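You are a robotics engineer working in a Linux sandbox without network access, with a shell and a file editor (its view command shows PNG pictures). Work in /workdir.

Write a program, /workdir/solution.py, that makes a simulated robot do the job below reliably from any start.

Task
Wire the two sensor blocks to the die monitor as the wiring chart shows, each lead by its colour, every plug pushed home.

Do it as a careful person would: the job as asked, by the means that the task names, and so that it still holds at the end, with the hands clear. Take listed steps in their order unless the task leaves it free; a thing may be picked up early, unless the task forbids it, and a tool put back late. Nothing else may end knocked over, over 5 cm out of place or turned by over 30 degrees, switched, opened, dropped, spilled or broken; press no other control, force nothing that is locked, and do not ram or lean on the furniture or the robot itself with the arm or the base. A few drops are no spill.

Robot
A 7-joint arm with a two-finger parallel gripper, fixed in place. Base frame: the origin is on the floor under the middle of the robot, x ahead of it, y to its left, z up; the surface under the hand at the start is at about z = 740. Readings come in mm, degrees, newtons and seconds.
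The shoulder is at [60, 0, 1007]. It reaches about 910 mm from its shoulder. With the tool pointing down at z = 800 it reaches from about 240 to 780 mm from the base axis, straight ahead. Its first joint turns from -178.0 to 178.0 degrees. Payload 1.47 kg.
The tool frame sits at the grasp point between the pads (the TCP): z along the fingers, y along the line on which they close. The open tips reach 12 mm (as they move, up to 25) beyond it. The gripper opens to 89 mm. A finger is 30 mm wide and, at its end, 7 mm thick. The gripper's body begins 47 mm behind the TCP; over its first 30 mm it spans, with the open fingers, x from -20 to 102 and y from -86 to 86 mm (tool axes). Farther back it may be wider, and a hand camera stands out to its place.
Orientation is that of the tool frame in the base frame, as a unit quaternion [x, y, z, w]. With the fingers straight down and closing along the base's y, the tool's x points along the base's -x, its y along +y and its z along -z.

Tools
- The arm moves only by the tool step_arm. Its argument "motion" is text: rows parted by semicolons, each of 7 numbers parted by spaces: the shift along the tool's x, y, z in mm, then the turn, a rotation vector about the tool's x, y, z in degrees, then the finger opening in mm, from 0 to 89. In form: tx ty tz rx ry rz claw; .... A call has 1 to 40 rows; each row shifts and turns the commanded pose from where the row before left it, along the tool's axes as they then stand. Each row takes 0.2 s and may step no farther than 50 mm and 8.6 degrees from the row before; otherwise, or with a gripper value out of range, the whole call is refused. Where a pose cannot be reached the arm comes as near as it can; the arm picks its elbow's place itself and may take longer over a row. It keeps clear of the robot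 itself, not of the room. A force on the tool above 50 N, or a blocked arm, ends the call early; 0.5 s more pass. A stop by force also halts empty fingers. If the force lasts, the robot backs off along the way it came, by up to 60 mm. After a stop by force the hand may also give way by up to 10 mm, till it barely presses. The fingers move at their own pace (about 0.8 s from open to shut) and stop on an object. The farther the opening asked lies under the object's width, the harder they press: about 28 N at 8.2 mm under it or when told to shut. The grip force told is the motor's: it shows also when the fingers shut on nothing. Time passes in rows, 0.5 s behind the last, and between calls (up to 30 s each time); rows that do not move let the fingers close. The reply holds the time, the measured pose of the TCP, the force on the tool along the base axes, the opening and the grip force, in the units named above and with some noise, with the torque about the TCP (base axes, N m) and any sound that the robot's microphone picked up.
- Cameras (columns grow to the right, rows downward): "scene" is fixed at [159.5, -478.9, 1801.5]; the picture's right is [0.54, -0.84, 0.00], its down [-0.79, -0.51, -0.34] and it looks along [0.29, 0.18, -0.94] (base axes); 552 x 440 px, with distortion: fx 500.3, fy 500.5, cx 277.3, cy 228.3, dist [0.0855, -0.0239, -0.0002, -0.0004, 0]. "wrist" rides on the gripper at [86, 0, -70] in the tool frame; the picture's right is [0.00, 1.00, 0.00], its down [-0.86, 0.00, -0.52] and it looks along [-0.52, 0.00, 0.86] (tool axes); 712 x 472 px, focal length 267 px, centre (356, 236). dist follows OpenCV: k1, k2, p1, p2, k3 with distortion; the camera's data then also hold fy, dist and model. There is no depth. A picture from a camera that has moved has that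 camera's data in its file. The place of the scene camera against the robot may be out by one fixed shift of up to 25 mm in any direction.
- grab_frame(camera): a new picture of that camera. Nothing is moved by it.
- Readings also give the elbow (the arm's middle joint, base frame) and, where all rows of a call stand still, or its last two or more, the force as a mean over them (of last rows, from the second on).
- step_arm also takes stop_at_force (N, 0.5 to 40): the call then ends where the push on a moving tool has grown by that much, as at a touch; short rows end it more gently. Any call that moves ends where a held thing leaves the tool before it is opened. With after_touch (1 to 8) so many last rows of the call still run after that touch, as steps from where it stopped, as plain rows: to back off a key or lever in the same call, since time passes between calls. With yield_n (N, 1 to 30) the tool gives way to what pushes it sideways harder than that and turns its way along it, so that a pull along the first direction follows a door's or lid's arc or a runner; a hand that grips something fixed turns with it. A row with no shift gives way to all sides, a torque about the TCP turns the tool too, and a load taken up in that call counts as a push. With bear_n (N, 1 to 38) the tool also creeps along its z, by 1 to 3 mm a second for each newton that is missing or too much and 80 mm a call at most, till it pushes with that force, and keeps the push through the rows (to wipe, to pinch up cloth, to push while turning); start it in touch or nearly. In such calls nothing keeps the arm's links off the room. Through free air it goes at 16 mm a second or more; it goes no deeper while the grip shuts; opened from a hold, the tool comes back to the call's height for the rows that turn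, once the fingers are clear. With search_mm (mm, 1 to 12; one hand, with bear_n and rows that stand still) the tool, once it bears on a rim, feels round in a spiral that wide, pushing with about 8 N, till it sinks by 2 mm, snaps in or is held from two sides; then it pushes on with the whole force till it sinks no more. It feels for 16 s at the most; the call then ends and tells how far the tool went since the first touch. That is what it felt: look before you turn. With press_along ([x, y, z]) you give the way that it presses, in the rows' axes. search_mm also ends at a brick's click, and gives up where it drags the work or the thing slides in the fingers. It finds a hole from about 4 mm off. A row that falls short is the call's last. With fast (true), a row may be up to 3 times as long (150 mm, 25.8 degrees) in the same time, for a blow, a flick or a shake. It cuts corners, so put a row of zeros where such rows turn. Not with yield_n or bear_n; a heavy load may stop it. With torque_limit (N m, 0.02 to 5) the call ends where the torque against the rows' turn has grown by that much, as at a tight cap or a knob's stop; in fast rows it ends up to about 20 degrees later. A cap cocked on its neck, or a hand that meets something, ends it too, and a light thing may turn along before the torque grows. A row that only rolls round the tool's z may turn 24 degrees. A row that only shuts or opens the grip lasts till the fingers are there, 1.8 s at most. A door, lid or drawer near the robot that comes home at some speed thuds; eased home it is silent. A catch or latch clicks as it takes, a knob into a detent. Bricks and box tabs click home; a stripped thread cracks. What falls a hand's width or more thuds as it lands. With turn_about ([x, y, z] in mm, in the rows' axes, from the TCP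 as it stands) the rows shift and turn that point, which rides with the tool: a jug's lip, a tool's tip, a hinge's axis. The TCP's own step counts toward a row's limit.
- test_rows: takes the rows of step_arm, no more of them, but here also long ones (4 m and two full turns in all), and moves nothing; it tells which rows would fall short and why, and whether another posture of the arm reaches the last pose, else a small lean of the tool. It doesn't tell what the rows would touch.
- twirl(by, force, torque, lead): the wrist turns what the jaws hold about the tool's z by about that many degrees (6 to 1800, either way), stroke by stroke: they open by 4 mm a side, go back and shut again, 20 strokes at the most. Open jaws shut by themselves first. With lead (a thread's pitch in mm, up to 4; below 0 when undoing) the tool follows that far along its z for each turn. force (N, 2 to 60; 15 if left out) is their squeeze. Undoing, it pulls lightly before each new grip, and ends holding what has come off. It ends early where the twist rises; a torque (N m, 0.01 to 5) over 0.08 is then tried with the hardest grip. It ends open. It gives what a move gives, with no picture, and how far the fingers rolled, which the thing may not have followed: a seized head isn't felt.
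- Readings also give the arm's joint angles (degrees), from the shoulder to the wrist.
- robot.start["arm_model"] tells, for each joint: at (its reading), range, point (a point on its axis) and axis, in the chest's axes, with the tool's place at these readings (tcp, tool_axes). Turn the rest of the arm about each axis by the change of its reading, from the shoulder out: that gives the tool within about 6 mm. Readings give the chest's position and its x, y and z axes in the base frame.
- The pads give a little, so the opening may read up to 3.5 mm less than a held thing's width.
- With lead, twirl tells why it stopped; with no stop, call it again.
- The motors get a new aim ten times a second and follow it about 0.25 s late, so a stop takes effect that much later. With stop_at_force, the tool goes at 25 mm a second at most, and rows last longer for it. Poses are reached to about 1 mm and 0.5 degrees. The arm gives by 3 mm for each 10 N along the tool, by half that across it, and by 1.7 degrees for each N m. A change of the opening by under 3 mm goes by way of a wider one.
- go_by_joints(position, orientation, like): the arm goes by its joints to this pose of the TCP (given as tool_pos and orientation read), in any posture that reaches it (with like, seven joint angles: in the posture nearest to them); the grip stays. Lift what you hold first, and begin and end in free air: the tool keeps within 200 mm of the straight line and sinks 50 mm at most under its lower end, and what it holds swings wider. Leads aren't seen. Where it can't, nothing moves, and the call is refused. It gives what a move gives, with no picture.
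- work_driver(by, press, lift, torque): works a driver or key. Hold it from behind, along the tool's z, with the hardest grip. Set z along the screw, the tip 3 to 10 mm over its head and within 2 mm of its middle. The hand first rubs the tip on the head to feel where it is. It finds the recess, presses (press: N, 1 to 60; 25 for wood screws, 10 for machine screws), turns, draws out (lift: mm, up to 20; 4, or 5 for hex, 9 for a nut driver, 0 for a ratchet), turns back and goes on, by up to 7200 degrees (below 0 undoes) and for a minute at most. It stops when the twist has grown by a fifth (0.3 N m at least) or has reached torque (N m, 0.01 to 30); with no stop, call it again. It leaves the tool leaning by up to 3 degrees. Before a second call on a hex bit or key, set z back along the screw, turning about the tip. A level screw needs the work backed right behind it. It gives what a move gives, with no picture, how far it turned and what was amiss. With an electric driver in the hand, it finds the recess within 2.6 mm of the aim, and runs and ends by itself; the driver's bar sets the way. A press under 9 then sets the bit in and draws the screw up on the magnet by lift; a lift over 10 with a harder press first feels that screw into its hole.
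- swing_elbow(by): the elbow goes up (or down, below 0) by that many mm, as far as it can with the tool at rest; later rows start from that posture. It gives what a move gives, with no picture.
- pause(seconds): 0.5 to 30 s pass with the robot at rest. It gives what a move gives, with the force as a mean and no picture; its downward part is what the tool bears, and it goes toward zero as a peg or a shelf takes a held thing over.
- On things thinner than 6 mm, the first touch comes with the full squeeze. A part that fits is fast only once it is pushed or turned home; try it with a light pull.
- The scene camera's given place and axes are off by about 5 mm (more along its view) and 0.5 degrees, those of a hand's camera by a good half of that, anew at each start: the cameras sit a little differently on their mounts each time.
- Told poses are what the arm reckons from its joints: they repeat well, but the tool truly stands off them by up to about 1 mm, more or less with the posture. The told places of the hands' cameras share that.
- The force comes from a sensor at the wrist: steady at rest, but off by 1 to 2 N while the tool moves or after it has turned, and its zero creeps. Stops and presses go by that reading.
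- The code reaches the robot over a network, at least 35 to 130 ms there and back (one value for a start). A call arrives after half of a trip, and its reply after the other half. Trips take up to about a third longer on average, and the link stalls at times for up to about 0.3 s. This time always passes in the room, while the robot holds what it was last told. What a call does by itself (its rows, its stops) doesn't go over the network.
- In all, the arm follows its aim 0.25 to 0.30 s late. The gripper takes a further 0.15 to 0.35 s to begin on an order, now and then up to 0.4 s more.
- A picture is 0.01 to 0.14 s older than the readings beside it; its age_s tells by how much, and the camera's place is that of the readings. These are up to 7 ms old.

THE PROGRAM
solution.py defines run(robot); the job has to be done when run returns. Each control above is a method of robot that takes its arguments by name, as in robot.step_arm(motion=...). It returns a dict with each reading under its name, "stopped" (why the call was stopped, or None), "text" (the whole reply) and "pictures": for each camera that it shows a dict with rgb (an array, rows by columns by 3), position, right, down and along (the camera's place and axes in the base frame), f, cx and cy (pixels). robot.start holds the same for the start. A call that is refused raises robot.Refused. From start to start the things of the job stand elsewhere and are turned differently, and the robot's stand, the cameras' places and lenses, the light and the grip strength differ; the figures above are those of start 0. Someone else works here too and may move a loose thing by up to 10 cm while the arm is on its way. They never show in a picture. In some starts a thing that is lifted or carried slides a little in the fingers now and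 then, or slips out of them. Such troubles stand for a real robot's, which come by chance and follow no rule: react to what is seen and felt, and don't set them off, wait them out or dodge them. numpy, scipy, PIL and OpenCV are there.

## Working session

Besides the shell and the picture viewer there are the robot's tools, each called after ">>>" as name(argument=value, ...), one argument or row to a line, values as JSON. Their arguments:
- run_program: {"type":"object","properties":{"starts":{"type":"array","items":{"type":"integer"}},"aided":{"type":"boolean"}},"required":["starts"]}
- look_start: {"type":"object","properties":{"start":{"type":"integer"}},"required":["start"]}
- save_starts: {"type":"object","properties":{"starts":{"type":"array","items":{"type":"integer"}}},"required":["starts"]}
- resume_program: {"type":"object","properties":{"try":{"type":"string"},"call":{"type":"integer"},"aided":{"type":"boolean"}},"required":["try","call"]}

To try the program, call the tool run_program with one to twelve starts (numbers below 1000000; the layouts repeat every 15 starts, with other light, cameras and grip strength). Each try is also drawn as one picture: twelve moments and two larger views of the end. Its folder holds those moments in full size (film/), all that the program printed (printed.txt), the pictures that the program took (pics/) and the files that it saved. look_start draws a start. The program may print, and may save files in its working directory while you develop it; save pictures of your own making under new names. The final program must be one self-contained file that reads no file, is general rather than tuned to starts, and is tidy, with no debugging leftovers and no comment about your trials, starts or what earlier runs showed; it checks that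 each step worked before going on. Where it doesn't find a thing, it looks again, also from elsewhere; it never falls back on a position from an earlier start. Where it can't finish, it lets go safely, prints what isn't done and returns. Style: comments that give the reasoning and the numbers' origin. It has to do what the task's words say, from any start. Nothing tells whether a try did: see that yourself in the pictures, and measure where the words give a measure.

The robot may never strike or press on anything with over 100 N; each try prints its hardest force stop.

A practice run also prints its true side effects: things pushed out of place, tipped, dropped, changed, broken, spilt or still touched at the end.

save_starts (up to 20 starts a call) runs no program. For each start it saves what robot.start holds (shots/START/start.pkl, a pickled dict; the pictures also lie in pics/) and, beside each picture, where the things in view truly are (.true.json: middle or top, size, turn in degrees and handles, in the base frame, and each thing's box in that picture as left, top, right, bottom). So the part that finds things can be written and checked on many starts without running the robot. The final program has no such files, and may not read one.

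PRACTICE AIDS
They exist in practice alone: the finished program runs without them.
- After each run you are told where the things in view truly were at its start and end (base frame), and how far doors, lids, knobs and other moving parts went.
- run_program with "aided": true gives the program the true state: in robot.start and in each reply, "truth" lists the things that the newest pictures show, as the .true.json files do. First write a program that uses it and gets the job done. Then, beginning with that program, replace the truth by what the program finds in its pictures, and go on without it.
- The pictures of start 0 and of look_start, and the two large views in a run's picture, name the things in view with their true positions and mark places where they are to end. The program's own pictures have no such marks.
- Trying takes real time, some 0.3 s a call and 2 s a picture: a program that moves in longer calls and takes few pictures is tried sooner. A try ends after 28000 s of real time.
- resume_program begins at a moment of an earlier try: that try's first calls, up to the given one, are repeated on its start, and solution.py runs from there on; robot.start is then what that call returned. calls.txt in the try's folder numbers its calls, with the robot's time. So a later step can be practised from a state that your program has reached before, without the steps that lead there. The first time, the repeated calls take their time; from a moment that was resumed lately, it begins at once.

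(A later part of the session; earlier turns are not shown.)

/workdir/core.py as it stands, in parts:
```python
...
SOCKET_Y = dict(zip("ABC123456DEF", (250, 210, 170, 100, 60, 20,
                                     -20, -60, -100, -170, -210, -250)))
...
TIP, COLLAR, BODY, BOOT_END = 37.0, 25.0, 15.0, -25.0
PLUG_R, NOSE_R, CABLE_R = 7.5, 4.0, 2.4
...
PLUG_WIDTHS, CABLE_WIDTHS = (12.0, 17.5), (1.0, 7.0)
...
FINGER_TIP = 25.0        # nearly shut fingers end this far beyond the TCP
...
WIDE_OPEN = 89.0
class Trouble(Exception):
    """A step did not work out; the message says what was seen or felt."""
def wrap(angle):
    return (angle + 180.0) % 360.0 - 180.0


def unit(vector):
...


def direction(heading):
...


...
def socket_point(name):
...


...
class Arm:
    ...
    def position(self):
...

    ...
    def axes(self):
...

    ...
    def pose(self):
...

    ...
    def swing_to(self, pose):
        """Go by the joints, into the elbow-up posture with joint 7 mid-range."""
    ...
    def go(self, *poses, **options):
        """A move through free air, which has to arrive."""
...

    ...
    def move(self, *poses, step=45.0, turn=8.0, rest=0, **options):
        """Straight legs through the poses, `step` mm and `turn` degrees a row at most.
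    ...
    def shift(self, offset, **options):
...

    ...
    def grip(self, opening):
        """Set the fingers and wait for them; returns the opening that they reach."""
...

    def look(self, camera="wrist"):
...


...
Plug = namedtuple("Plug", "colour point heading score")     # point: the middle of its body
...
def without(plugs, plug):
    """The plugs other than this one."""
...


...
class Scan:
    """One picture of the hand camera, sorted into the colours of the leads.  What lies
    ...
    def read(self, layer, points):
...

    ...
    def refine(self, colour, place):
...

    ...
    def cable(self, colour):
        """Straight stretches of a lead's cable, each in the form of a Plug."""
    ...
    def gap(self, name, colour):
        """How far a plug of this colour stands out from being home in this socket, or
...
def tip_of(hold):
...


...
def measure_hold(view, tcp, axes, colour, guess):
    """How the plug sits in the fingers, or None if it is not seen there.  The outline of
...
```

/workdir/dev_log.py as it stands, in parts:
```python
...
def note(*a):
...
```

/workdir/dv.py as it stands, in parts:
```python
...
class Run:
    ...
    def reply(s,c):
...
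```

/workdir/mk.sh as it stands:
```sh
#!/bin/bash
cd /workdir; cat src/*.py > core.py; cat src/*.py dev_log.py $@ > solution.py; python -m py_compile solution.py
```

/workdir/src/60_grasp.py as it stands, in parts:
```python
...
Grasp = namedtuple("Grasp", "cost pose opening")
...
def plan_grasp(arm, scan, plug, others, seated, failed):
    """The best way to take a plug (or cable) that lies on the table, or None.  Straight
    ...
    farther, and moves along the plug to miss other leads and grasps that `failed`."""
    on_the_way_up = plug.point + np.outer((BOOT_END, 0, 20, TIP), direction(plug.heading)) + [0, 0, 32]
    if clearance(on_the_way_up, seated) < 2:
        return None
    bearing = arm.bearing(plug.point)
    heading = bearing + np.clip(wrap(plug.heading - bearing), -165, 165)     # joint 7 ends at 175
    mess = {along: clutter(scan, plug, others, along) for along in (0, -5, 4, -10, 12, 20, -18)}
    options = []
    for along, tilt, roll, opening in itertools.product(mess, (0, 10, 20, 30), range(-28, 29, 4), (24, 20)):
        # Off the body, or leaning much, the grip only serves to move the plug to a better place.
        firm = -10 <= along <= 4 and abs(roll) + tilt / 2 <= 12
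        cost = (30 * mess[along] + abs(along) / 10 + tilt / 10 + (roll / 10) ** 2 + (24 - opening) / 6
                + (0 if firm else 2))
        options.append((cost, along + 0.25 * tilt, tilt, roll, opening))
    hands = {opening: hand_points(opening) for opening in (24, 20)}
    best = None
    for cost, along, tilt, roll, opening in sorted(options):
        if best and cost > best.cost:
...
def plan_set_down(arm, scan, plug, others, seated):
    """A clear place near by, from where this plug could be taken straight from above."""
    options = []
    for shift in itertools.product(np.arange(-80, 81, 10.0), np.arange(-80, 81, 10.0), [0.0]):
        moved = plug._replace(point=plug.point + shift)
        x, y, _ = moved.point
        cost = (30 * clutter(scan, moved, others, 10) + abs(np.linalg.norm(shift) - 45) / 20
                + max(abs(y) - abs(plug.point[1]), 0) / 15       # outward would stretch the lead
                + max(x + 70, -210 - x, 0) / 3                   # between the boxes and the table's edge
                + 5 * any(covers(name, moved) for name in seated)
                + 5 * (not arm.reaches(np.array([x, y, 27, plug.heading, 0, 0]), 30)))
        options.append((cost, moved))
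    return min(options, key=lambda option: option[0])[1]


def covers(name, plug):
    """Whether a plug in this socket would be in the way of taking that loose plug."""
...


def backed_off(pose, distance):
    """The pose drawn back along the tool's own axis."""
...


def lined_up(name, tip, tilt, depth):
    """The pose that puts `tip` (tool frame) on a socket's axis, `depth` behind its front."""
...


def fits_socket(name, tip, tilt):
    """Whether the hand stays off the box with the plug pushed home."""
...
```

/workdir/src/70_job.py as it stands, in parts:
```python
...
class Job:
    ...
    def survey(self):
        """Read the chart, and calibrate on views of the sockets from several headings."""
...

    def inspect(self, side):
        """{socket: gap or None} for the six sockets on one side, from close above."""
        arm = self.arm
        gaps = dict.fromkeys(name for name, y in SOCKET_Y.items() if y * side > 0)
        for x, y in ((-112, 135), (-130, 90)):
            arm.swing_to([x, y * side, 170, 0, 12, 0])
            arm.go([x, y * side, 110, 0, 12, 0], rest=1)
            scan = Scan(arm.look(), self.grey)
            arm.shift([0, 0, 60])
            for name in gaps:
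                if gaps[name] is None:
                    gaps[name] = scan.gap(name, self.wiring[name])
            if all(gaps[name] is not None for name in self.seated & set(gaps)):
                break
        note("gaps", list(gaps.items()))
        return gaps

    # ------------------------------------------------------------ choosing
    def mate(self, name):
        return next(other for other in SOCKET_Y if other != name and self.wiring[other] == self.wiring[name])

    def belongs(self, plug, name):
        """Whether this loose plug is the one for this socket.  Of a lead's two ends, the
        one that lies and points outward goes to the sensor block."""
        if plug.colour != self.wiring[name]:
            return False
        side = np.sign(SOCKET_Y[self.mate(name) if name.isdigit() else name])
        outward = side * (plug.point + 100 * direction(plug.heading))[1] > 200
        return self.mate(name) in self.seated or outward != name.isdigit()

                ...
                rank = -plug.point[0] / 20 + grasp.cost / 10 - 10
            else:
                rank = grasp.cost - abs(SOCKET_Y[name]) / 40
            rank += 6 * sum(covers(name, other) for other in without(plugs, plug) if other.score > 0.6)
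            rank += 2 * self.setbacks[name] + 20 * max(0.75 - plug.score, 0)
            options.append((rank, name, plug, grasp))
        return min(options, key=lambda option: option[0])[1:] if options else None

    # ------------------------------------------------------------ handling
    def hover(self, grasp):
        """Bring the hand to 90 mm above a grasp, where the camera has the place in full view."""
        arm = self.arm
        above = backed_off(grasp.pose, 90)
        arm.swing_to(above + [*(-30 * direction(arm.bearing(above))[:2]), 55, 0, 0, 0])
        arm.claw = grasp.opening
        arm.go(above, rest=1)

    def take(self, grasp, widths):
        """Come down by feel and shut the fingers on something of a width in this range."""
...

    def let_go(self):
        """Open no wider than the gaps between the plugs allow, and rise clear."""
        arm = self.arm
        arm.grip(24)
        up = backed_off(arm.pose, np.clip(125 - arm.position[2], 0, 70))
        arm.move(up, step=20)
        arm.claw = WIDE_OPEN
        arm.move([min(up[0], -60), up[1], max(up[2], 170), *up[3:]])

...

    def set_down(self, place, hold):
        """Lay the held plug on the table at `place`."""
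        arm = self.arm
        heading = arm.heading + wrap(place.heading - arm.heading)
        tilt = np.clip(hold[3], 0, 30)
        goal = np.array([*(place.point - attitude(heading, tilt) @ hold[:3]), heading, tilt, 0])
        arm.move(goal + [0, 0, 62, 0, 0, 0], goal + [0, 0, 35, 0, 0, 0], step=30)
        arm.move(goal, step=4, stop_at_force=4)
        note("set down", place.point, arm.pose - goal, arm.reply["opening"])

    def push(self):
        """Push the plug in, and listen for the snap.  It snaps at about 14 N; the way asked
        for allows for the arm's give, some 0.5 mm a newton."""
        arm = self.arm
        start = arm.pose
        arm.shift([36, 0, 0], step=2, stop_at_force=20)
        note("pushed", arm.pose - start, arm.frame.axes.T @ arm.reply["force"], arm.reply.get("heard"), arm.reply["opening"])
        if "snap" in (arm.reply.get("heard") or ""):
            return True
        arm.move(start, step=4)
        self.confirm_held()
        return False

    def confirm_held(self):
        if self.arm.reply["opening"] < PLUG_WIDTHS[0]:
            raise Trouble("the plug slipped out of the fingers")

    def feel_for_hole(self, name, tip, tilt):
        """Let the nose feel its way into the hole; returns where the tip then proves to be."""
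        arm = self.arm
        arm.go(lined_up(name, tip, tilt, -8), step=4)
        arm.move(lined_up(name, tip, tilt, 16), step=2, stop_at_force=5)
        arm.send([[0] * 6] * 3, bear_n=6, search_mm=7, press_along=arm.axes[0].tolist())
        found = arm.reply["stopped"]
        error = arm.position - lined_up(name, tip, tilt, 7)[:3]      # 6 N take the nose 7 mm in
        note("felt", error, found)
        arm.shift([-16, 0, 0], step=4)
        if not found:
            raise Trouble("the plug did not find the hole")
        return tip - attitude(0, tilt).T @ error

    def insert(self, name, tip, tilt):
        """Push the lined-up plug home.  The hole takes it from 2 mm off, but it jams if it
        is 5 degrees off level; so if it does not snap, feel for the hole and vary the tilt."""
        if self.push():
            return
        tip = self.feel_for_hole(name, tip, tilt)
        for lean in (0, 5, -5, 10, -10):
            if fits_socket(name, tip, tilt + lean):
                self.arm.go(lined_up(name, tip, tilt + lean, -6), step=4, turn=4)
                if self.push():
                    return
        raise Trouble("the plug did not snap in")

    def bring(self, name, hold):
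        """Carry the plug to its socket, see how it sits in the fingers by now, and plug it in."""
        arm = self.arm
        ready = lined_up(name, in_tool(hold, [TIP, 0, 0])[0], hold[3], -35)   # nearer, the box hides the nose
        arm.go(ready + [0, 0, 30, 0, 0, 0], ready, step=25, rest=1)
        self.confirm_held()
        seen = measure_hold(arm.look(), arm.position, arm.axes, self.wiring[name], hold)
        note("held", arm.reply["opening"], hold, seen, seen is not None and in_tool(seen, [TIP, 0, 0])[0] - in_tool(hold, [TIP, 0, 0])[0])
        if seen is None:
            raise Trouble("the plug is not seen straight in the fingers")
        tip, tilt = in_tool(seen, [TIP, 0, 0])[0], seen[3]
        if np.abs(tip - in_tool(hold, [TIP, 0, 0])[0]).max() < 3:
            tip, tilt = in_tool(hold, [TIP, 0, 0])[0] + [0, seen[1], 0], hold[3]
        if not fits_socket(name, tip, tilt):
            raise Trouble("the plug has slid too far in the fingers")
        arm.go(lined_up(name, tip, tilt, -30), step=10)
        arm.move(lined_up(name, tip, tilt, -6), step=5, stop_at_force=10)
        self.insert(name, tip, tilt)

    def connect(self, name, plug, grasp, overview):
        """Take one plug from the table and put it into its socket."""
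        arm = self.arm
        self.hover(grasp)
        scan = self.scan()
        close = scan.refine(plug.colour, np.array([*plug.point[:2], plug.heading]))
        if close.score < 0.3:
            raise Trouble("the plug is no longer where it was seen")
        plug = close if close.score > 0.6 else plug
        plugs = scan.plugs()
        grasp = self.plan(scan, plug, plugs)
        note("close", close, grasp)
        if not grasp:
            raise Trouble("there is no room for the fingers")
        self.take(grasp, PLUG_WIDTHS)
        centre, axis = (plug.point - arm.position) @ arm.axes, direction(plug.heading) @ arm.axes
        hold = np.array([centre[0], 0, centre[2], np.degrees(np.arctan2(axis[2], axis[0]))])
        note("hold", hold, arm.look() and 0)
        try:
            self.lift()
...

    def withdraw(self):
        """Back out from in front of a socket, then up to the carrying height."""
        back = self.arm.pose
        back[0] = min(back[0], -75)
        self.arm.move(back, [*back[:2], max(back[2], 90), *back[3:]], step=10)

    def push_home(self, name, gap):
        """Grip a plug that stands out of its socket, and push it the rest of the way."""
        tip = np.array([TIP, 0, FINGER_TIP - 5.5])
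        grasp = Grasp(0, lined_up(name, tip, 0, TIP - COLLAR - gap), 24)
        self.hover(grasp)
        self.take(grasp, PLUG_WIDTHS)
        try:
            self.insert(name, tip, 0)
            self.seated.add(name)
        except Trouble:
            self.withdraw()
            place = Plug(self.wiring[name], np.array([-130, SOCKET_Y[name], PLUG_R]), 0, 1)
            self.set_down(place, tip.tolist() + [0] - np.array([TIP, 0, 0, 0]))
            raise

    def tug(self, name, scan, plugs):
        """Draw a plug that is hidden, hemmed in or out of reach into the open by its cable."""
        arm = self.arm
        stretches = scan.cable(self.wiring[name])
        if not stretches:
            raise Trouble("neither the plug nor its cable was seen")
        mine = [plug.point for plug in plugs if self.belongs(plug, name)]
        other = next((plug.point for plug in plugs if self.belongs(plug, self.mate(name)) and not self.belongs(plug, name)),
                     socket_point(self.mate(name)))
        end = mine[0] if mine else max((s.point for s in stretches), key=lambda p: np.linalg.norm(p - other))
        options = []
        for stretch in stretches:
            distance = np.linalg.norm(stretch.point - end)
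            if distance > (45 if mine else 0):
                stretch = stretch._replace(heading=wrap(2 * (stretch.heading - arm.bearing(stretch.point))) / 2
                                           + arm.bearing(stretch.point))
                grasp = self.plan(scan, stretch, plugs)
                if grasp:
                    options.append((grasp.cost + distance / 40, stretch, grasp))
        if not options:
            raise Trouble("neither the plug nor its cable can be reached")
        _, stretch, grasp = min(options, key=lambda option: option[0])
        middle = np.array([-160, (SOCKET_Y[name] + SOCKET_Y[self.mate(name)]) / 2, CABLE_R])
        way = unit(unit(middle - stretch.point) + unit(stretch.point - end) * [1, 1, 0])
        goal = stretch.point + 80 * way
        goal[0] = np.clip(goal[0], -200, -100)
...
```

View /workdir/start0/pics/000_scene.png

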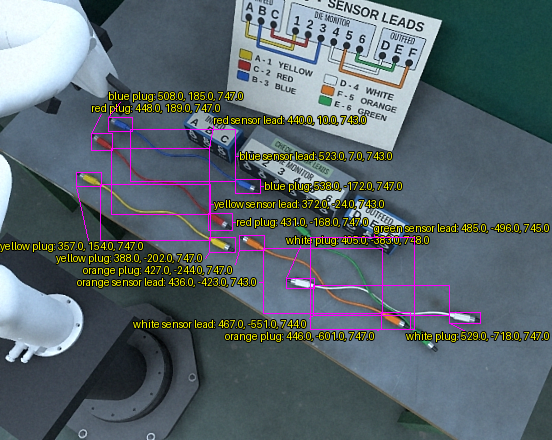

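```bash
cd /workdir && ls runs | tail -30 && cat dv.py && grep -v -e joints -e ' option' runs/011_start13/notes.txt | cut -c1-220 | head -150
```

```text
002_start0
003_start0
004_start0
006_start0
006_start1
006_start2
006_start3
006_start4
006_start9
007_start0
007_start3
008_start10
008_start11
008_start5
008_start6
008_start7
008_start8
009_start5
010_start5
011_start12
011_start13
011_start14
011_start15
011_start16
011_start17
011_start18
011_start19
011_start20
011_start24
012_start13
import pickle,glob,sys
from core import *
import util
from PIL import Image
class Run:
    def __init__(s,name):
        s.dir=f'/workdir/runs/{name}'; d=pickle.load(open(s.dir+'/log.pkl','rb'))
        s.log=d['log']; s.frame=Frame(*d['frame']); s.mount=d['mount']; s.grey=d['grey']
        files=[f for f in sorted(glob.glob(s.dir+'/pics/*.png'),key=lambda f:int(f.split('/')[-1].split('_')[0])) if not f.split('/')[-1].startswith('000')]
        calls=[i+1 for i,l in enumerate(s.log) if l[0]=='grab_frame']
        s.files=dict(zip(calls,files))
    def pic(s,c):
        c=min(k for k in s.files if k>=c); return util.loadpic(s.files[c])
    def view(s,c): return View(s.pic(c),s.frame,s.mount)
    def reply(s,c):
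        return next(l[2] for l in s.log[:c][::-1] if 'tool_pos' in l[2])
    def tool(s,c):
        r=s.reply(c); return s.frame.from_base(r['tool_pos']), s.frame.axes.T@Rotation.from_quat(r['orientation']).as_matrix()
    def plugs(s,c):
        out=[]
        for o in s.log[c-1][2].get('truth') or []:
            if o['name'].endswith('plug'):
                h=o['yaw']+90-s.frame.heading; out.append((o['name'].split()[0],s.frame.from_base(o['centre']),wrap(h),o['tilt']))
        return out
def crop(rgb,box=(296,205,416,375),k=4):
    im=Image.fromarray(rgb).crop(box); return np.array(im.resize((im.width*k,im.height*k),Image.BICUBIC))
def label(im,t):
    im=np.ascontiguousarray(im).copy(); cv2.putText(im,str(t),(4,16),0,0.55,(255,255,0),1); return im
if __name__=='__main__':
    r=Run(sys.argv[1]); mode=sys.argv[2]; cs=[int(a) for a in sys.argv[3:]]
    if mode=='c': util.sheet([label(crop(r.pic(c)['rgb'],k=3),c) for c in cs],'v/s.png',cols=min(5,len(cs)))
    else: util.sheet([label(r.pic(c)['rgb'],c) for c in cs],'v/s.png',cols=min(2,len(cs)))
 16 frame [539.8 399.3 741.0] 45.1 [0.29 0.63 -3.15 -0.03 -0.08 -0.02] (12 9 4 7 4 7)
 18 == plug 6 green
 21 close (green [-45.4 9.96 7.50] 85.1 0.93) (0.64 [-48.3 10.2 28.1 85.1 0.00 -8.00] 24)
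 25 width 14.4 short 0.61 27.9
 26 hold [0.28 0.00 20.4 0.28] 0
 29 held 14.4 [0.28 0.00 20.4 0.28] [0.24 0.32 17.3 5.10] [-0.18 0.32 0.00]
 32 pushed [18.9 -0.25 0.60 0.26 -0.40 0.54] [-1.06 -0.07 -0.30] snap 14.4
 37 == plug 3 blue
 40 close (blue [-84.8 57.6 7.50] -97.9 0.91) (0.00 [-84.8 57.6 27.0 -97.9 0.00 0.00] 24)
 44 width 13.9 short 0.71 27.8
 45 hold [0.12 0.00 19.9 0.10] 0
 48 held 13.9 [0.12 0.00 19.9 0.10] [-1.13 0.47 20.0 -0.29] [-1.25 0.47 -0.23]
 51 pushed [18.8 0.67 0.70 -0.00 -0.42 0.18] [-0.71 0.14 -0.60] snap 13.9
 56 == plug 2 red
 59 close (red [-123.8 58.8 7.50] -88.3 0.94) (0.00 [-123.8 58.8 27.0 -88.3 0.00 0.00] 24)
 63 width 13.9 short 0.31 27.7
 64 hold [0.16 0.00 19.8 -0.04] 0
 67 held 13.9 [0.16 0.00 19.8 -0.04] [-0.91 0.49 20.0 -0.62] [-1.07 0.49 -0.22]
 70 pushed [19.1 -1.17 0.60 -0.00 -0.70 0.41] [-3.39 -0.28 1.10] snap 13.9
 75 == plug 5 orange
 78 close (orange [-225.3 41.5 7.50] 89.7 0.95) (0.00 [-225.3 41.5 27.0 89.7 0.00 0.00] 24)
 82 width 13.9 short 0.80 28.7
 83 hold [-0.48 0.00 19.9 0.42] 0
 86 held 13.9 [-0.48 0.00 19.9 0.42] [-1.54 -0.13 19.3 2.45] [-1.09 -0.13 0.66]
 89 pushed [18.8 0.95 0.30 0.11 -0.45 -0.19] [-0.49 0.21 -0.70] snap 13.9
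 94 == plug 4 white
 97 close (white [-213.6 -56.6 7.50] 89.9 0.97) (0.00 [-213.6 -56.6 27.0 89.9 0.00 0.00] 24)
101 width 14.8 short 0.55 28.6
102 hold [-0.03 0.00 19.8 -0.11] 0
105 held 14.8 [-0.03 0.00 19.8 -0.11] [-2.47 -0.28 19.9 -0.03] [-2.45 -0.28 0.08]
108 pushed [21.0 0.87 0.50 0.25 -0.59 0.37] [-1.20 1.77 -0.20] snap 14.8
117 tug 1 [-40.0 -80.0 2.40] [-32.0 126.0 2.40] [-100.0 192.8 2.40] (3.44 [-37.5 135.1 27.4 -78.0 0.00 8.00] 24)
123 width 0.00 short 4.50 22.3
123 TROUBLE 1 no grip: the fingers stood 5 mm short and 0 mm apart
132 tug 1 [-40.0 -80.0 2.40] [-34.0 140.0 2.40] [-100.0 204.3 2.40] (4.54 [-39.4 144.0 28.0 90.0 0.00 -12.0] 20)
138 width 0.00 short 0.92 22.2
138 TROUBLE 1 no grip: the fingers stood 1 mm short and 0 mm apart
147 tug 1 [-40.0 -80.0 2.40] [-26.0 106.0 2.40] [-100.0 175.8 2.40] (5.90 [-36.0 118.5 31.0 -66.0 20.0 8.00] 24)
153 width 0.00 short 0.44 23.1
153 TROUBLE 1 no grip: the fingers stood 0 mm short and 0 mm apart
158 == plug C red
161 close (red [-148.8 329.8 7.50] 86.3 0.96) (0.00 [-148.8 329.8 27.0 86.3 0.00 0.00] 24)
165 width 14.4 short 1.33 27.8
166 hold [-0.13 0.00 20.3 0.10] 0
169 held 14.8 [-0.13 0.00 20.3 0.10] [-1.16 0.47 20.2 0.56] [-1.04 0.47 0.18]
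172 pushed [19.9 0.45 0.50 -0.15 -0.32 0.13] [-0.92 0.07 -0.80] snap 14.4
177 == plug B blue
180 close (blue [-85.7 289.5 7.50] 70.8 0.97) (0.00 [-85.7 289.5 27.0 70.8 0.00 0.00] 24)
184 width 14.8 short 1.20 27.2
185 hold [-0.53 0.00 19.8 0.12] 0
188 held 14.8 [-0.53 0.00 19.8 0.12] [-1.52 -0.10 19.8 0.62] [-0.99 -0.10 0.27]
191 pushed [18.5 -0.04 -0.50 -0.00 -0.36 0.03] [-0.71 -0.14 -0.10] snap 14.8
196 == plug A yellow
199 close (yellow [-32.4 255.1 7.50] 99.1 0.94) (5.75 [-38.4 254.1 28.7 99.1 0.00 -16.0] 20)
203 width 14.8 short 0.55 28.2
204 hold [-0.48 0.00 21.8 0.06] 0
207 held 14.8 [-0.48 0.00 21.8 0.06] [-1.44 0.49 22.1 -2.37] [-0.99 0.49 -1.30]
210 pushed [19.5 -0.32 -0.40 0.00 -0.81 -0.16] [-0.21 -0.21 -0.50] snap 14.8
215 == plug E green
218 close (green [-83.1 -325.3 7.50] -54.5 0.95) (0.00 [-83.1 -325.3 27.0 -54.5 0.00 0.00] 24)
222 width 14.8 short 0.70 28.1
223 hold [0.79 0.00 20.1 0.00] 0
226 held 14.8 [0.79 0.00 20.1 0.00] [0.19 0.35 19.6 0.14] [-0.60 0.35 -0.46]
229 pushed [18.7 -0.39 -0.70 -0.00 -0.36 0.03] [-0.21 -0.07 -1.10] snap 14.8
234 == plug D white
237 close (white [-208.3 -276.5 7.50] -104.3 0.97) (17.1 [-203.8 -259.1 27.0 -104.3 0.00 0.00] 24)
239 width 24 short 11.3 0.00
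239 TROUBLE D no grip: the fingers stood 11 mm short and 24 mm apart
244 == plug D white
247 close (white [-207.7 -276.2 7.50] -104.5 0.95) (19.8 [-201.8 -259.1 27.6 -104.5 0.00 -4.00] 24)
249 width 24 short 9.85 0.20
249 TROUBLE D no grip: the fingers stood 10 mm short and 24 mm apart
254 == plug F orange
257 close (orange [-229.5 -282.4 7.50] -104.6 0.94) (17.4 [-234.6 -301.7 27.0 -104.6 0.00 0.00] 24)
261 width 14.8 short 0.28 28.1
262 hold [-19.9 0.00 19.4 0.21] 0
266 set down [-179.5 -282.4 7.50] [0.33 0.00 4.90 -0.05 -0.23 0.26] 14.8
266 TROUBLE F the plug needs a better grip
271 == plug F orange
274 close (orange [-185.2 -282.6 7.50] -89.2 0.96) (7.44 [-184.9 -302.6 27.0 -89.2 0.00 0.00] 24)
278 width 14.8 short 0.49 27.9
279 hold [-20.3 0.00 19.7 -0.08] 0
283 set down [-145.2 -262.6 7.50] [0.66 -0.24 0.07 0.06 0.11 0.04] 14.8
283 TROUBLE F the plug needs a better grip
288 == plug D white
291 close (white [-211.0 -272.1 7.50] -102.4 0.96) (0.04 [-211.0 -272.1 27.0 -102.4 0.00 0.00] 24)
295 width 14.8 short 0.73 27.8
296 hold [-0.43 0.00 19.7 -0.15] 0
299 held 14.4 [-0.43 0.00 19.7 -0.15] [-2.74 0.45 19.7 0.31] [-2.31 0.45 0.26]
302 pushed [21.7 -0.97 -0.30 0.10 -0.74 0.31] [-3.11 0.29 0.80] snap 14.4
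307 == plug F orange
310 close (orange [-158.6 -269.9 7.50] -70.2 0.95) (0.00 [-158.6 -269.9 27.0 -70.2 0.00 0.00] 24)
314 width 14.8 short 0.41 27.7
315 hold [-0.32 0.00 19.5 0.09] 0
318 held 14.8 [-0.32 0.00 19.5 0.09] [-1.17 0.51 20.0 -0.27] [-0.85 0.51 0.27]
321 pushed [19.0 -0.96 0.10 -0.21 -0.55 0.48] [-1.41 0.14 0.30] snap 14.4
330 tug 1 [-49.4 -26.1 7.50] [-70.0 84.0 2.40] [-107.1 154.9 2.40] (0.50 [-70.5 89.0 25.0 -84.0 0.00 0.00] 24)
336 width 3.60 short 0.47 27.8
337 tugged [-106.8 158.8 37.8] None 3.60
346 tug 1 [-70.7 2.38 7.50] [-86.0 112.0 2.40] [-124.5 182.1 2.40] (0.00 [-86.0 112.0 25.0 -78.0 0.00 0.00] 24)
352 width 3.60 short 1.33 28.1
353 tugged [-123.2 181.7 38.1] None 3.60
356 extra {'stops so far': '1, the hardest at 70 N'}
357 extra {'stops so far': '1, the hardest at 70 N'}
358 == plug 1 yellow
359 extra {'stops so far': '1, the hardest at 70 N'}
360 extra {'stops so far': '1, the hardest at 70 N'}
361 close (yellow [-84.8 35.1 7.50] -60.3 0.95) (3.49 [-86.1 34.4 27.6 -60.3 0.00 4.00] 24)
362 extra {'stops so far': '1, the hardest at 70 N'}
363 extra {'stops so far': '1, the hardest at 70 N'}
363 width 24 short 20.3 0.00
363 TROUBLE 1 no grip: the fingers stood 20 mm short and 24 mm apart
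364 extra {'stops so far': '1, the hardest at 70 N'}
365 extra {'stops so far': '1, the hardest at 70 N'}
366 extra {'stops so far': '1, the hardest at 70 N'}
367 extra {'stops so far': '1, the hardest at 70 N'}
368 == plug 1 yellow
369 extra {'stops so far': '1, the hardest at 70 N'}
370 extra {'stops so far': '1, the hardest at 70 N'}
371 close (yellow [-86.4 34.8 7.50] -57.8 0.96) (6.16 [-94.2 41.7 28.1 -57.8 0.00 8.00] 24)
372 extra {'stops so far': '1, the hardest at 70 N'}
373 extra {'stops so far': '1, the hardest at 70 N'}
373 width 24 short 11.2 0.10
373 TROUBLE 1 no grip: the fingers stood 11 mm short and 24 mm apart
374 extra {'stops so far': '1, the hardest at 70 N'}
375 extra {'stops so far': '1, the hardest at 70 N'}
376 extra {'stops so far': '1, the hardest at 70 N'}
377 extra {'stops so far': '1, the hardest at 70 N'}
378 == plug 1 yellow
379 extra {'stops so far': '1, the hardest at 70 N'}
380 extra {'stops so far': '1, the hardest at 70 N'}
381 close (yellow [-86.3 34.5 7.50] -58.2 0.96) (8.55 [-87.5 33.8 27.6 -58.2 0.00 4.00] 24)
382 extra {'stops so far': '1, the hardest at 70 N'}
383 extra {'stops so far': '1, the hardest at 70 N'}
383 width 24 short 17.2 0.00
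383 TROUBLE 1 no grip: the fingers stood 17 mm short and 24 mm apart
384 extra {'stops so far': '1, the hardest at 70 N'}
385 extra {'stops so far': '1, the hardest at 70 N'}
386 extra {'stops so far': '1, the hardest at 70 N'}
387 extra {'stops so far': '1, the hardest at 70 N'}
388 == plug 1 yellow
389 extra {'stops so far': '1, the hardest at 70 N'}
390 extra {'stops so far': '1, the hardest at 70 N'}
391 close (yellow [-86.0 34.5 7.50] -58.4 0.96) (10.5 [-97.9 48.4 28.1 -58.4 0.00 8.00] 24)
392 extra {'stops so far': '1, the hardest at 70 N'}
393 extra {'stops so far': '1, the hardest at 70 N'}
394 extra {'stops so far': '1, the hardest at 70 N'}
395 extra {'stops so far': '1, the hardest at 70 N'}
395 width 13.9 short 1.02 27.3
396 hold [17.8 0.00 22.2 0.19] 0
```

```bash
cd /workdir && ls runs/011_start13 runs/011_start13/film && grep -v -e joints -e ' option' -e 'stops so far' runs/011_start13/notes.txt | cut -c1-220 | tail -n 32; python dv.py 011_start13 f 17 344 357 387; sed -n 350,358p runs/011_start13/calls.txt | cut -c1-250
```

```text
runs/011_start13:
calls.txt
film
film.png
log.pkl
notes.txt
pics
printed.txt
solution.py

runs/011_start13/film:
00_0s.png
01_41s.png
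02_77s.png
03_114s.png
04_159s.png
05_226s.png
06_350s.png
07_483s.png
08_630s.png
09_776s.png
10_914s.png
11_1024s.png
504 pushed [12.2 -0.10 -0.70 0.10 -0.68 0.16] [-1.63 -0.35 -1.40] None 14.4
507 pushed [15.1 0.60 -0.40 0.10 -0.26 -0.03] [-1.13 -0.42 -0.40] None 14.4
510 pushed [11.9 0.26 -0.50 0.24 -0.32 0.15] [-4.24 0.15 2.90] None 14.4
514 set down [-99.8 141.5 7.50] [-0.71 0.18 -0.20 0.25 0.11 -0.13] 14.4
514 TROUBLE B the plug did not snap in
519 == plug B blue
522 close (blue [-102.5 167.4 7.50] -61.3 0.90) (0.16 [-103.8 166.7 27.6 -61.3 0.00 4.00] 24)
526 width 13.7 short 1.06 27.9
527 hold [0.81 0.00 20.7 0.22] 0
530 held 13.7 [0.81 0.00 20.7 0.22] [-1.52 0.32 20.9 3.41] [-2.40 0.32 2.18]
533 pushed [9.12 0.76 -0.90 -0.00 -0.51 -0.04] [-1.77 0.07 0.10] None 13.7
537 felt [0.61 0.51 6.09] stopped in row 3: it sank and bears again, or is held from two sides; the commanded pose is now the measured one
540 pushed [13.7 0.40 -2.10 -0.00 -1.02 -0.07] [-0.92 0.21 -2.80] None 13.7
543 pushed [13.7 -0.03 -1.80 -0.11 -0.66 -0.09] [-2.26 -0.42 -2.20] None 13.7
546 pushed [12.2 -0.59 -2.20 -0.09 -1.26 -0.35] [-1.06 -0.07 -0.50] None 13.7
549 pushed [15.7 -0.74 -2.70 -0.16 -0.56 -0.13] [0.00 0.28 -2.90] None 13.7
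552 pushed [10.2 -0.73 -1.70 -0.19 -0.60 -0.27] [-2.33 -0.49 -1.70] None 13.7
556 set down [-92.5 157.4 7.50] [0.70 0.12 0.59 -0.30 0.05 -0.31] 13.7
556 TROUBLE B the plug did not snap in
561 == plug B blue
564 close (blue [-91.3 159.2 7.50] -66.6 0.99) (0.89 [-94.0 158.1 28.1 -66.6 0.00 8.00] 24)
568 width 14.8 short 0.17 28.0
569 hold [0.22 0.00 20.7 -0.23] 0
572 held 14.8 [0.22 0.00 20.7 -0.23] [-1.64 0.30 19.4 4.39] [-1.96 0.30 1.61]
575 pushed [9.33 -0.16 0.70 -0.15 -0.47 0.07] [-4.46 -0.49 2.40] None 14.8
579 felt [0.48 -0.67 2.39] stopped in row 3: it sank and bears again, or is held from two sides; the commanded pose is now the measured one
582 pushed [12.6 0.26 0.70 0.00 -0.15 -0.06] [-1.84 -0.28 -0.50] None 14.8
585 pushed [14.9 0.68 0.30 0.00 -0.11 0.04] [-0.85 0.00 -1.20] None 14.8
588 pushed [13.1 0.61 -0.70 0.10 -0.72 0.06] [-1.98 0.85 -0.50] None 14.8
591 pushed [19.7 0.31 0.30 0.00 0.00 0.00] [-1.13 0.43 -0.90] snap 14.8
598 gaps ((4 0.21) (5 -0.03) (6 0.22) (D 0.21) (E 0.22) (F -0.01))
602 gaps ((A 1.63) (B -0.26) (C 1.43) (1 0.23) (2 0.23) (3 0.57))
350 549.1 s step_arm
351 550.6 s step_arm
352 552.2 s step_arm
353 556.7 s step_arm
354 558.3 s step_arm
355 559.8 s step_arm
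356 560.7 s step_arm
357 563.7 s go_by_joints
358 563.7 s grab_frame
```

View /workdir/v/s.png

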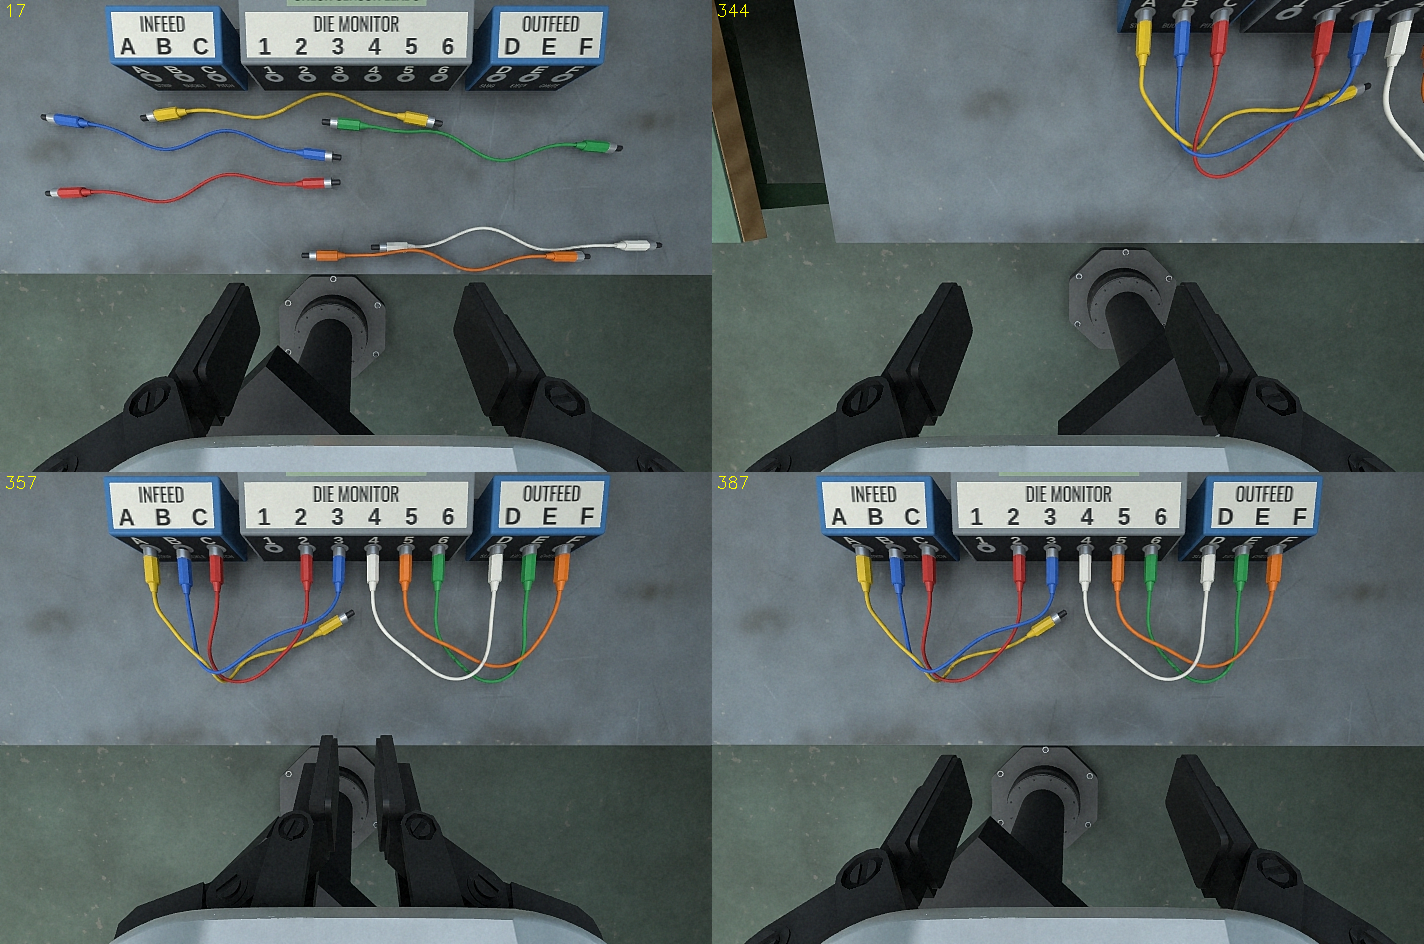

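```bash
cd /workdir && ls runs/012_start13 runs/012_start13/pics | head -40; cat runs/012_start13/printed.txt | cut -c1-250 | head -30; tail -n 30 runs/012_start13/solution.py
```

```text
runs/012_start13:
calls.txt
film
film.png
pics
printed.txt
solution.py

runs/012_start13/pics:
401_wrist.json
401_wrist.png
402_scene.json
402_scene.png
404_wrist.json
404_wrist.png
406_wrist.json
406_wrist.png
408_wrist.json
408_wrist.png
start [-123.  181.   38.] [ 2.  -2.3 -0.6] 3.6 None
open10 [-123.  182.   39.] [ 3.7 -2.3 -0.7] 8.4 None
open24 [-119.  181.   40.] [ 7.6 -1.4 -1.2] 22.3 None
up [-117.  180.   53.] [ 5.3 -0.6 -1.9] 22.3 stopped in row 5: the force on the tool changed by as much as was asked; the commanded pose now lies on the row's line, as far along as the tool got
            self.wire_up()
            # Plugs that are home measure within 1 mm of it.
            gaps = {**self.inspect(-1), **self.inspect(1)}
            self.seated = {name for name, gap in gaps.items() if gap is not None and gap < 2.0}
            if len(self.seated) == len(SOCKET_Y):
                break
            for name, gap in gaps.items():
                if gap is not None and name not in self.seated:
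                    self.attempt(name, self.push_home, gap)


def run(robot):
    job = Job(robot)
    try:
        job.run()
    except (Trouble, robot.Refused) as trouble:
        print(f"Stopped: {trouble}.")
    missing = [name for name in SOCKET_Y if name not in job.seated]
    print("Not done: no plug is home in socket " + ", ".join(missing) if missing
          else "All twelve plugs are home, as the chart shows.")



def run(robot):
    a=Arm(robot); a.frame=Frame([539.7633947558382, 399.2975611387507, 740.9663287839709],45.12204203427854); a.claw=0; a.heading=-78
    def say(t): print(t,a.position.round(),np.round(a.frame.axes.T@a.reply['force'],1),a.reply['opening'],a.reply['stopped']); a.look()
    say('start'); a.look('scene')
    a.grip(10); say('open10')
    a.grip(24); say('open24')
    a.shift([0,0,40],step=5,stop_at_force=5); say('up')
```

```bash
cd /workdir && cp -r src src_bak1 && python - <<'EOF'
import re
p='src/70_job.py'; s=open(p).read()
def rep(old,new,cnt=1):
    global s
    assert s.count(old)==cnt,(old,s.count(old))
    s=s.replace(old,new)
def block(start,end,new):
    global s
    i=s.index(start); j=s.index(end,i)
    s=s[:i]+new+s[j:]

block('    def inspect(self, side):','    # ------------------------------------------------------------ choosing','''    def inspect(self):
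        """{socket: gap} for the sockets that hold their plug, judged from close above each box."""
        arm, gaps = self.arm, {}
        for names in ("DEF", "123456", "ABC"):
            middle = np.mean([SOCKET_Y[name] for name in names])
            for x, y in ((-112, middle), (-130, middle + 40), (-130, middle - 40)):
                try:
                    arm.swing_to([x, y, 170, 0, 12, 0])
                    arm.go([x, y, 110, 0, 12, 0], rest=1)
                except Trouble:
                    continue
                scan = Scan(arm.look(), self.grey)
                arm.shift([0, 0, 60])
                seen = {name: scan.gap(name, self.wiring[name]) for name in names}
                seen = {name: gap for name, gap in seen.items() if gap is not None}
                note("gaps", list(seen.items()))
                # All gaps of one picture share the error of the camera's place, up to 0.7 mm.
                shared = np.clip(np.median([0, *seen.values()]), -0.7, 0.7)
                gaps = {**{name: gap - shared for name, gap in seen.items()}, **gaps}
                if self.seated & set(names) <= set(gaps):
                    break
        return gaps

''')

block('    def belongs(self, plug, name):','    # ------------------------------------------------------------ handling','''    def belongs(self, plug, name, plugs):
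        """Whether this loose plug is the one for this socket.  Of a lead's two ends, the
        one that lies and points farther outward goes to the sensor block."""
        if plug.colour != self.wiring[name]:
            return False
        side = np.sign(SOCKET_Y[self.mate(name) if name.isdigit() else name])
        ends = [plug] + [other for other in without(plugs, plug)
                         if other.colour == plug.colour and other.score > 0.7]
        outward = [side * (end.point + 100 * direction(end.heading))[1] for end in ends]
        is_outer = outward[0] > (outward[1] if len(ends) > 1 else 200)
        return self.mate(name) in self.seated or is_outer != name.isdigit()

    def plan(self, scan, plug, plugs, filled=()):
        """A grasp for this plug, with the sockets in `filled` taken as well."""
        return plan_grasp(self.arm, scan, plug, without(plugs, plug), {*self.seated, *filled}, self.failed)

    def overhung(self, name, scan, plug, plugs):
        """The other loose plugs near this socket, each with the grasp left once it is filled."""
        return [(other, self.plan(scan, other, plugs, name))
                for other in without(plugs, plug) if other.score > 0.6 and covers(name, other)]

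    def choose(self, scan, plugs, names):
        """The (socket, plug, grasp) to do next, or None.  A seated plug overhangs the table,
        so what lies near the fronts goes first.  Otherwise the order is such that a cable
        does not cross the plugs still to come: the monitor's sockets from the outside in,
        those of a block from the inside out."""
        options = []
        for name, plug in itertools.product(names, plugs):
            grasp = self.belongs(plug, name, plugs) and self.plan(scan, plug, plugs)
            note("option", name, plug.point[:2], plug.heading, plug.score, grasp and (grasp.cost, grasp.pose[4:])) if self.belongs(plug, name, plugs) else 0
            # Above a cost of 10 a finger is likely to land on another plug.
            if not grasp or grasp.cost > 10 + 3 * self.setbacks[name]:
                continue
            if not name.isdigit():
                rank = abs(SOCKET_Y[name]) / 20 + grasp.cost
            elif plug.point[0] > -95:
                rank = -plug.point[0] / 20 + grasp.cost / 10 - 10
            else:
                rank = grasp.cost - abs(SOCKET_Y[name]) / 40
            rank += sum(6 if left else 20 for _, left in self.overhung(name, scan, plug, plugs))
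            rank += 2 * self.setbacks[name] + 20 * max(0.75 - plug.score, 0)
            options.append((rank, name, plug, grasp))
        return min(options, key=lambda option: option[0])[1:] if options else None

''')

block('    def let_go(self):','    def set_down(self, place, hold):','''    def let_go(self, height):
        """Open no wider than the gaps between the plugs allow, and rise by feel.  If a loop
        of cable has caught on a finger, sink back towards the boxes, where the loop is open."""
        arm = self.arm
        arm.grip(min(arm.reply["opening"] + 10, 24))
        for force in (5, 5, 8, 12, 20):
            up = backed_off(arm.pose, np.clip(125 - arm.position[2], 0, 70))
            top = [min(up[0], -60), up[1], max(up[2], height), *up[3:]]
            if not arm.move(up, top, step=5, stop_at_force=force):
                break
            note("snag", arm.position, arm.reply["stopped"])
            arm.shift([np.clip(-75 - arm.position[0], 0, 25), 0, -12], step=5, stop_at_force=force)
        arm.grip(WIDE_OPEN)

    def pick(self, plug, grasp):
        """Look at a plug from close by and grip it; returns it, the other plugs and the hold."""
        arm = self.arm
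        self.hover(grasp)
        scan = self.scan()
        close = scan.refine(plug.colour, np.array([*plug.point[:2], plug.heading]))
        if close.score < 0.3:
            raise Trouble("the plug is no longer where it was seen")
        plug = close if close.score > 0.6 else plug
        plugs = scan.plugs()
        grasp = self.plan(scan, plug, plugs)
        note("close", close, grasp)
        if not grasp:
            raise Trouble("there is no room for the fingers")
        self.take(grasp, PLUG_WIDTHS)
        centre, axis = (plug.point - arm.position) @ arm.axes, direction(plug.heading) @ arm.axes
        hold = np.array([centre[0], 0, centre[2], np.degrees(np.arctan2(axis[2], axis[0]))])
        note("hold", hold)
        return plug, without(plugs, plug), hold

    def lift(self):
        """Raise the held plug over the seated ones, and draw it away from the boxes."""
        lifted = backed_off(self.arm.pose, 62)
        self.arm.go(lifted, step=5, stop_at_force=8)
        self.arm.go([min(lifted[0], -70), *lifted[1:]], step=30)

''')

rep('''        found = arm.reply["stopped"]
        error = arm.position - lined_up(name, tip, tilt, 7)[:3]      # 6 N take the nose 7 mm in
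''','''        error = arm.position - lined_up(name, tip, tilt, 7)[:3]      # 6 N take the nose 7 mm in
        found = arm.reply["stopped"] or np.linalg.norm(error[1:]) < 3.5     # a miss ends 6 mm out
''')

block('    def bring(self, name, hold):','    def withdraw(self):','''    def bring(self, name, hold):
        """Carry the plug to its socket, see how it sits in the fingers by now, and plug it in."""
        arm = self.arm
        ready = lined_up(name, tip_of(hold), hold[3], -35)      # nearer, the box hides the nose
        arm.go(ready + [0, 0, 30, 0, 0, 0], ready, step=25, rest=1)
        self.confirm_held()
        seen = measure_hold(arm.look(), arm.position, arm.axes, self.wiring[name], hold)
        note("held", arm.reply["opening"], hold, seen, seen is not None and tip_of(seen) - tip_of(hold))
        if seen is None:
            raise Trouble("the plug is not seen straight in the fingers")
        tip, tilt = tip_of(seen), seen[3]
        # The picture gives height and pitch only to 2 mm and 3 degrees.  Unless the plug has
        # shifted by more, they are better known from the way it lay on the table.
        if abs(tip[2] - tip_of(hold)[2]) < 2 and abs(tilt - hold[3]) < 3:
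            tip[2], tilt = tip_of(hold)[2], hold[3]
        if not fits_socket(name, tip, tilt):
            raise Trouble("the plug has slid too far in the fingers")
        arm.go(lined_up(name, tip, tilt, -30), step=10)
        arm.move(lined_up(name, tip, tilt, -6), step=5, stop_at_force=10)
        self.insert(name, tip, tilt)

    def connect(self, name, plug, grasp, overview):
        """Take one plug from the table and put it into its socket.  If that fails, or with
        no socket named, lay it down in a better place."""
        arm = self.arm
        plug, others, hold = self.pick(plug, grasp)
        try:
            self.lift()
            # With its axis within 1.5 mm of the fingers' ends, the plug gives way when pushed.
            if name and hold[2] < FINGER_TIP - 1.5 and fits_socket(name, tip_of(hold), hold[3]):
                self.bring(name, hold)
                self.seated.add(name)
        finally:
            if name not in self.seated and arm.reply["opening"] > CABLE_WIDTHS[0]:
                self.withdraw()
                self.set_down(plan_set_down(arm, overview, plug, others, self.seated), hold)

''')

block('    def push_home(self, name, gap):','def run(robot):','''    def push_home(self, name, gap):
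        """Grip a plug that stands out of its socket, and push it the rest of the way."""
        hold = np.array([0, 0, FINGER_TIP - 5.5, 0])
        grasp = Grasp(0, lined_up(name, tip_of(hold), 0, TIP - COLLAR - gap), 24)
        self.hover(grasp)
        self.take(grasp, PLUG_WIDTHS)
        try:
            if gap < 4:         # it is past the snap already
                self.push()
            else:
                self.insert(name, tip_of(hold), 0)
            self.seated.add(name)
        except Trouble:
            self.withdraw()
            self.set_down(Plug(self.wiring[name], np.array([-130, SOCKET_Y[name], PLUG_R]), 0, 1), hold)
            raise

    def tug(self, name, views):
        """Draw a plug that is hidden, hemmed in or out of reach into the open by its cable."""
        arm, mate = self.arm, self.mate(name)
        sightings = [([plug for plug in plugs if self.belongs(plug, name, plugs)],
                      scan.cable(self.wiring[name]), scan, plugs) for scan, plugs in views]
        sightings = [sighting for sighting in sightings if sighting[1]]
        if not sightings:
            raise Trouble("neither the plug nor its cable was seen")
        mine, stretches, scan, plugs = max(sightings, key=lambda s: (bool(s[0]), len(s[1])))
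        if mine:
            end = mine[0].point
        else:       # the plug must be where the cable is farthest from its other end
            other = next((p.point for p in plugs if p.colour == self.wiring[name]), socket_point(mate))
            end = max((s.point for s in stretches), key=lambda point: np.linalg.norm(point - other))
        options = []
        for stretch in stretches:
            distance, bearing = np.linalg.norm(stretch.point - end), arm.bearing(stretch.point)
            stretch = stretch._replace(heading=bearing + wrap(2 * (stretch.heading - bearing)) / 2)
            grasp = distance > (45 if mine else 0) and self.plan(scan, stretch, plugs)
            if grasp:
                options.append((grasp.cost + distance / 40, stretch, grasp))
        if not options:
            raise Trouble("neither the plug nor its cable can be reached")
        _, stretch, grasp = min(options, key=lambda option: option[0])
        middle = np.array([-160, (SOCKET_Y[name] + SOCKET_Y[mate]) / 2, CABLE_R])
        way = unit(unit(middle - stretch.point) + unit(stretch.point - end) * [1, 1, 0])
        goal = stretch.point + 80 * way
        goal[0] = np.clip(goal[0], -200, -100)
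        note("tug", name, end, stretch.point, goal, grasp)
        self.hover(grasp)
        self.take(grasp, CABLE_WIDTHS)
        # It takes 9 N to pull the lead's other plug out of its socket.
        raised = backed_off(arm.pose, 12)
        arm.move(raised, raised + [*(goal - stretch.point), 0, 0, 0], step=5, stop_at_force=4)
        note("tugged", arm.position, arm.reply["stopped"], arm.reply["opening"])
        arm.shift(-10 * unit(goal - stretch.point), step=5, stop_at_force=4)     # slacken what was pulled

    # ------------------------------------------------------------ the whole
    def attempt(self, name, action, *arguments):
        """Do one action for a socket; whatever comes of it, end with the hand empty and clear."""
        try:
            action(*arguments)
        except (Trouble, self.robot.Refused) as trouble:
            print(f"Socket {name}: {trouble}.")
            note("TROUBLE", name, trouble)
        self.setbacks[name] += name not in self.seated
        # A plugged-in lead can be lifted 190 mm high before it pulls.
        self.let_go(150 if name in self.seated else 230)

    def work(self, names):
        """Look for the plugs of these sockets, from several places if need be, and deal with one."""
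        neediest = min(names, key=self.setbacks.get)
        side, views = np.sign(SOCKET_Y[neediest]), []
        for x, y, z, tilt in ((-205, 0 if neediest.isdigit() else 200, 280, 25),
                              (-230, 330, 260, 20), (-230, 120, 220, 20)):
            try:
                self.arm.swing_to([x, y * side, z, 0, tilt, 0])
            except Trouble:
                continue
            scan = self.scan()
            plugs = scan.plugs()
            views.append((scan, plugs))
            choice = self.choose(scan, plugs, names)
            if not choice:
                continue
            name, plug, grasp = choice
            for other, left in self.overhung(name, scan, plug, plugs):
                way_out = not left and self.setbacks[name] < 3 and self.plan(scan, other, plugs)
                if way_out:     # that plug would be trapped under this one
                    note("== aside", name, other.colour)
                    return self.attempt(name, self.connect, None, other, way_out, scan)
            note("== plug", name, plug.colour)
            return self.attempt(name, self.connect, name, plug, grasp, scan)
        return self.attempt(neediest, self.tug, neediest, views)

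    def wire_up(self):
        """The monitor's plugs go first: that draws the leads' far ends in towards the blocks.
        A socket that has had five setbacks waits for the others; after ten it is given up."""
        def turn(name):
            return self.setbacks[name] // 5, 0 if name.isdigit() else 1 if SOCKET_Y[name] > 0 else 2

        while True:
            left = [name for name in SOCKET_Y if name not in self.seated and self.setbacks[name] < 10]
            if not left:
                return
            self.work([name for name in left if turn(name) == min(map(turn, left))])

    def run(self):
        for tries_left in (2, 1, 0):
            try:
                self.survey()
                break
            except Trouble:
                if not tries_left:
                    raise
        pressed = set()
        for tries_left in (4, 3, 2, 1, 0):
            self.wire_up()
            gaps = self.inspect()
            # Plugs that are home measure within 1 mm of it.  One that is a little beyond
            # gets one more push; if it then measures the same, that was the picture's error.
            self.seated = {name for name, gap in gaps.items() if gap < (2.0 if name in pressed else 1.0)}
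            if len(self.seated) == len(SOCKET_Y) or not tries_left:
                return
            for name in sorted(set(gaps) - self.seated):
                pressed.add(name)
                self.attempt(name, self.push_home, name, gaps[name])


''')
block('    def push(self):','    def confirm_held(self):','''    def push(self):
        """Push the plug in, and listen for the snap.  It snaps at about 14 N; the way asked
        for allows for the arm's give, some 0.5 mm a newton."""
        arm = self.arm
        start = arm.pose
        arm.shift([36, 0, 0], step=2, stop_at_force=20)
        note("pushed", arm.pose - start, arm.frame.axes.T @ arm.reply["force"], arm.reply.get("heard"), arm.reply["opening"])
        self.confirm_held()
        return "snap" in (arm.reply.get("heard") or "")

''')
rep('''        arm.go(lined_up(name, tip, tilt, -8), step=4)
        arm.move(lined_up(name, tip, tilt, 16)''','''        arm.go(lined_up(name, tip, tilt, -8), step=4)
        arm.move(lined_up(name, tip, tilt, 16)''')
block('    def insert(self, name, tip, tilt):','    def bring(self, name, hold):','''    def insert(self, name, tip, tilt):
        """Push the lined-up plug home.  The hole takes it from 2 mm off, but it jams if it
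        is 5 degrees off level; so if it does not snap, feel for the hole and vary the tilt."""
        arm = self.arm
        for number, lean in enumerate((0, 0, 5, -5, 10, -10)):
            if number == 1:
                tip = self.feel_for_hole(name, tip, tilt)
            if not fits_socket(name, tip, tilt + lean):
                continue
            if number:
                arm.go(lined_up(name, tip, tilt + lean, -6), step=4, turn=4)
            start = arm.pose
            if self.push():
                return
            arm.move(start, step=4)
        raise Trouble("the plug did not snap in")

''')
open(p,'w').write(s)

p='src/60_grasp.py'; s=open(p).read()
rep('''    for along, tilt, roll, opening in itertools.product(mess, (0, 10, 20, 30), range(-28, 29, 4), (24, 20)):
''','''    rolls = range(-28, 29, 4) if plug.point[2] == PLUG_R else (0,)      # leaning fingers miss a cable
    for along, tilt, roll, opening in itertools.product(mess, (0, 10, 20, 30), rolls, (24, 20)):
''')
rep('''np.arange(-80, 81, 10.0), np.arange(-80, 81, 10.0), [0.0]):''','''np.arange(-100, 81, 10.0), np.arange(-80, 81, 10.0), [0.0]):''')
rep('''                + 5 * any(covers(name, moved) for name in seated)
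''','''                + max((5 if name in seated else 3) * covers(name, moved) for name in SOCKET_Y)
''')
open(p,'w').write(s)
EOF
./mk.sh && echo ok
```

```text
ok
```

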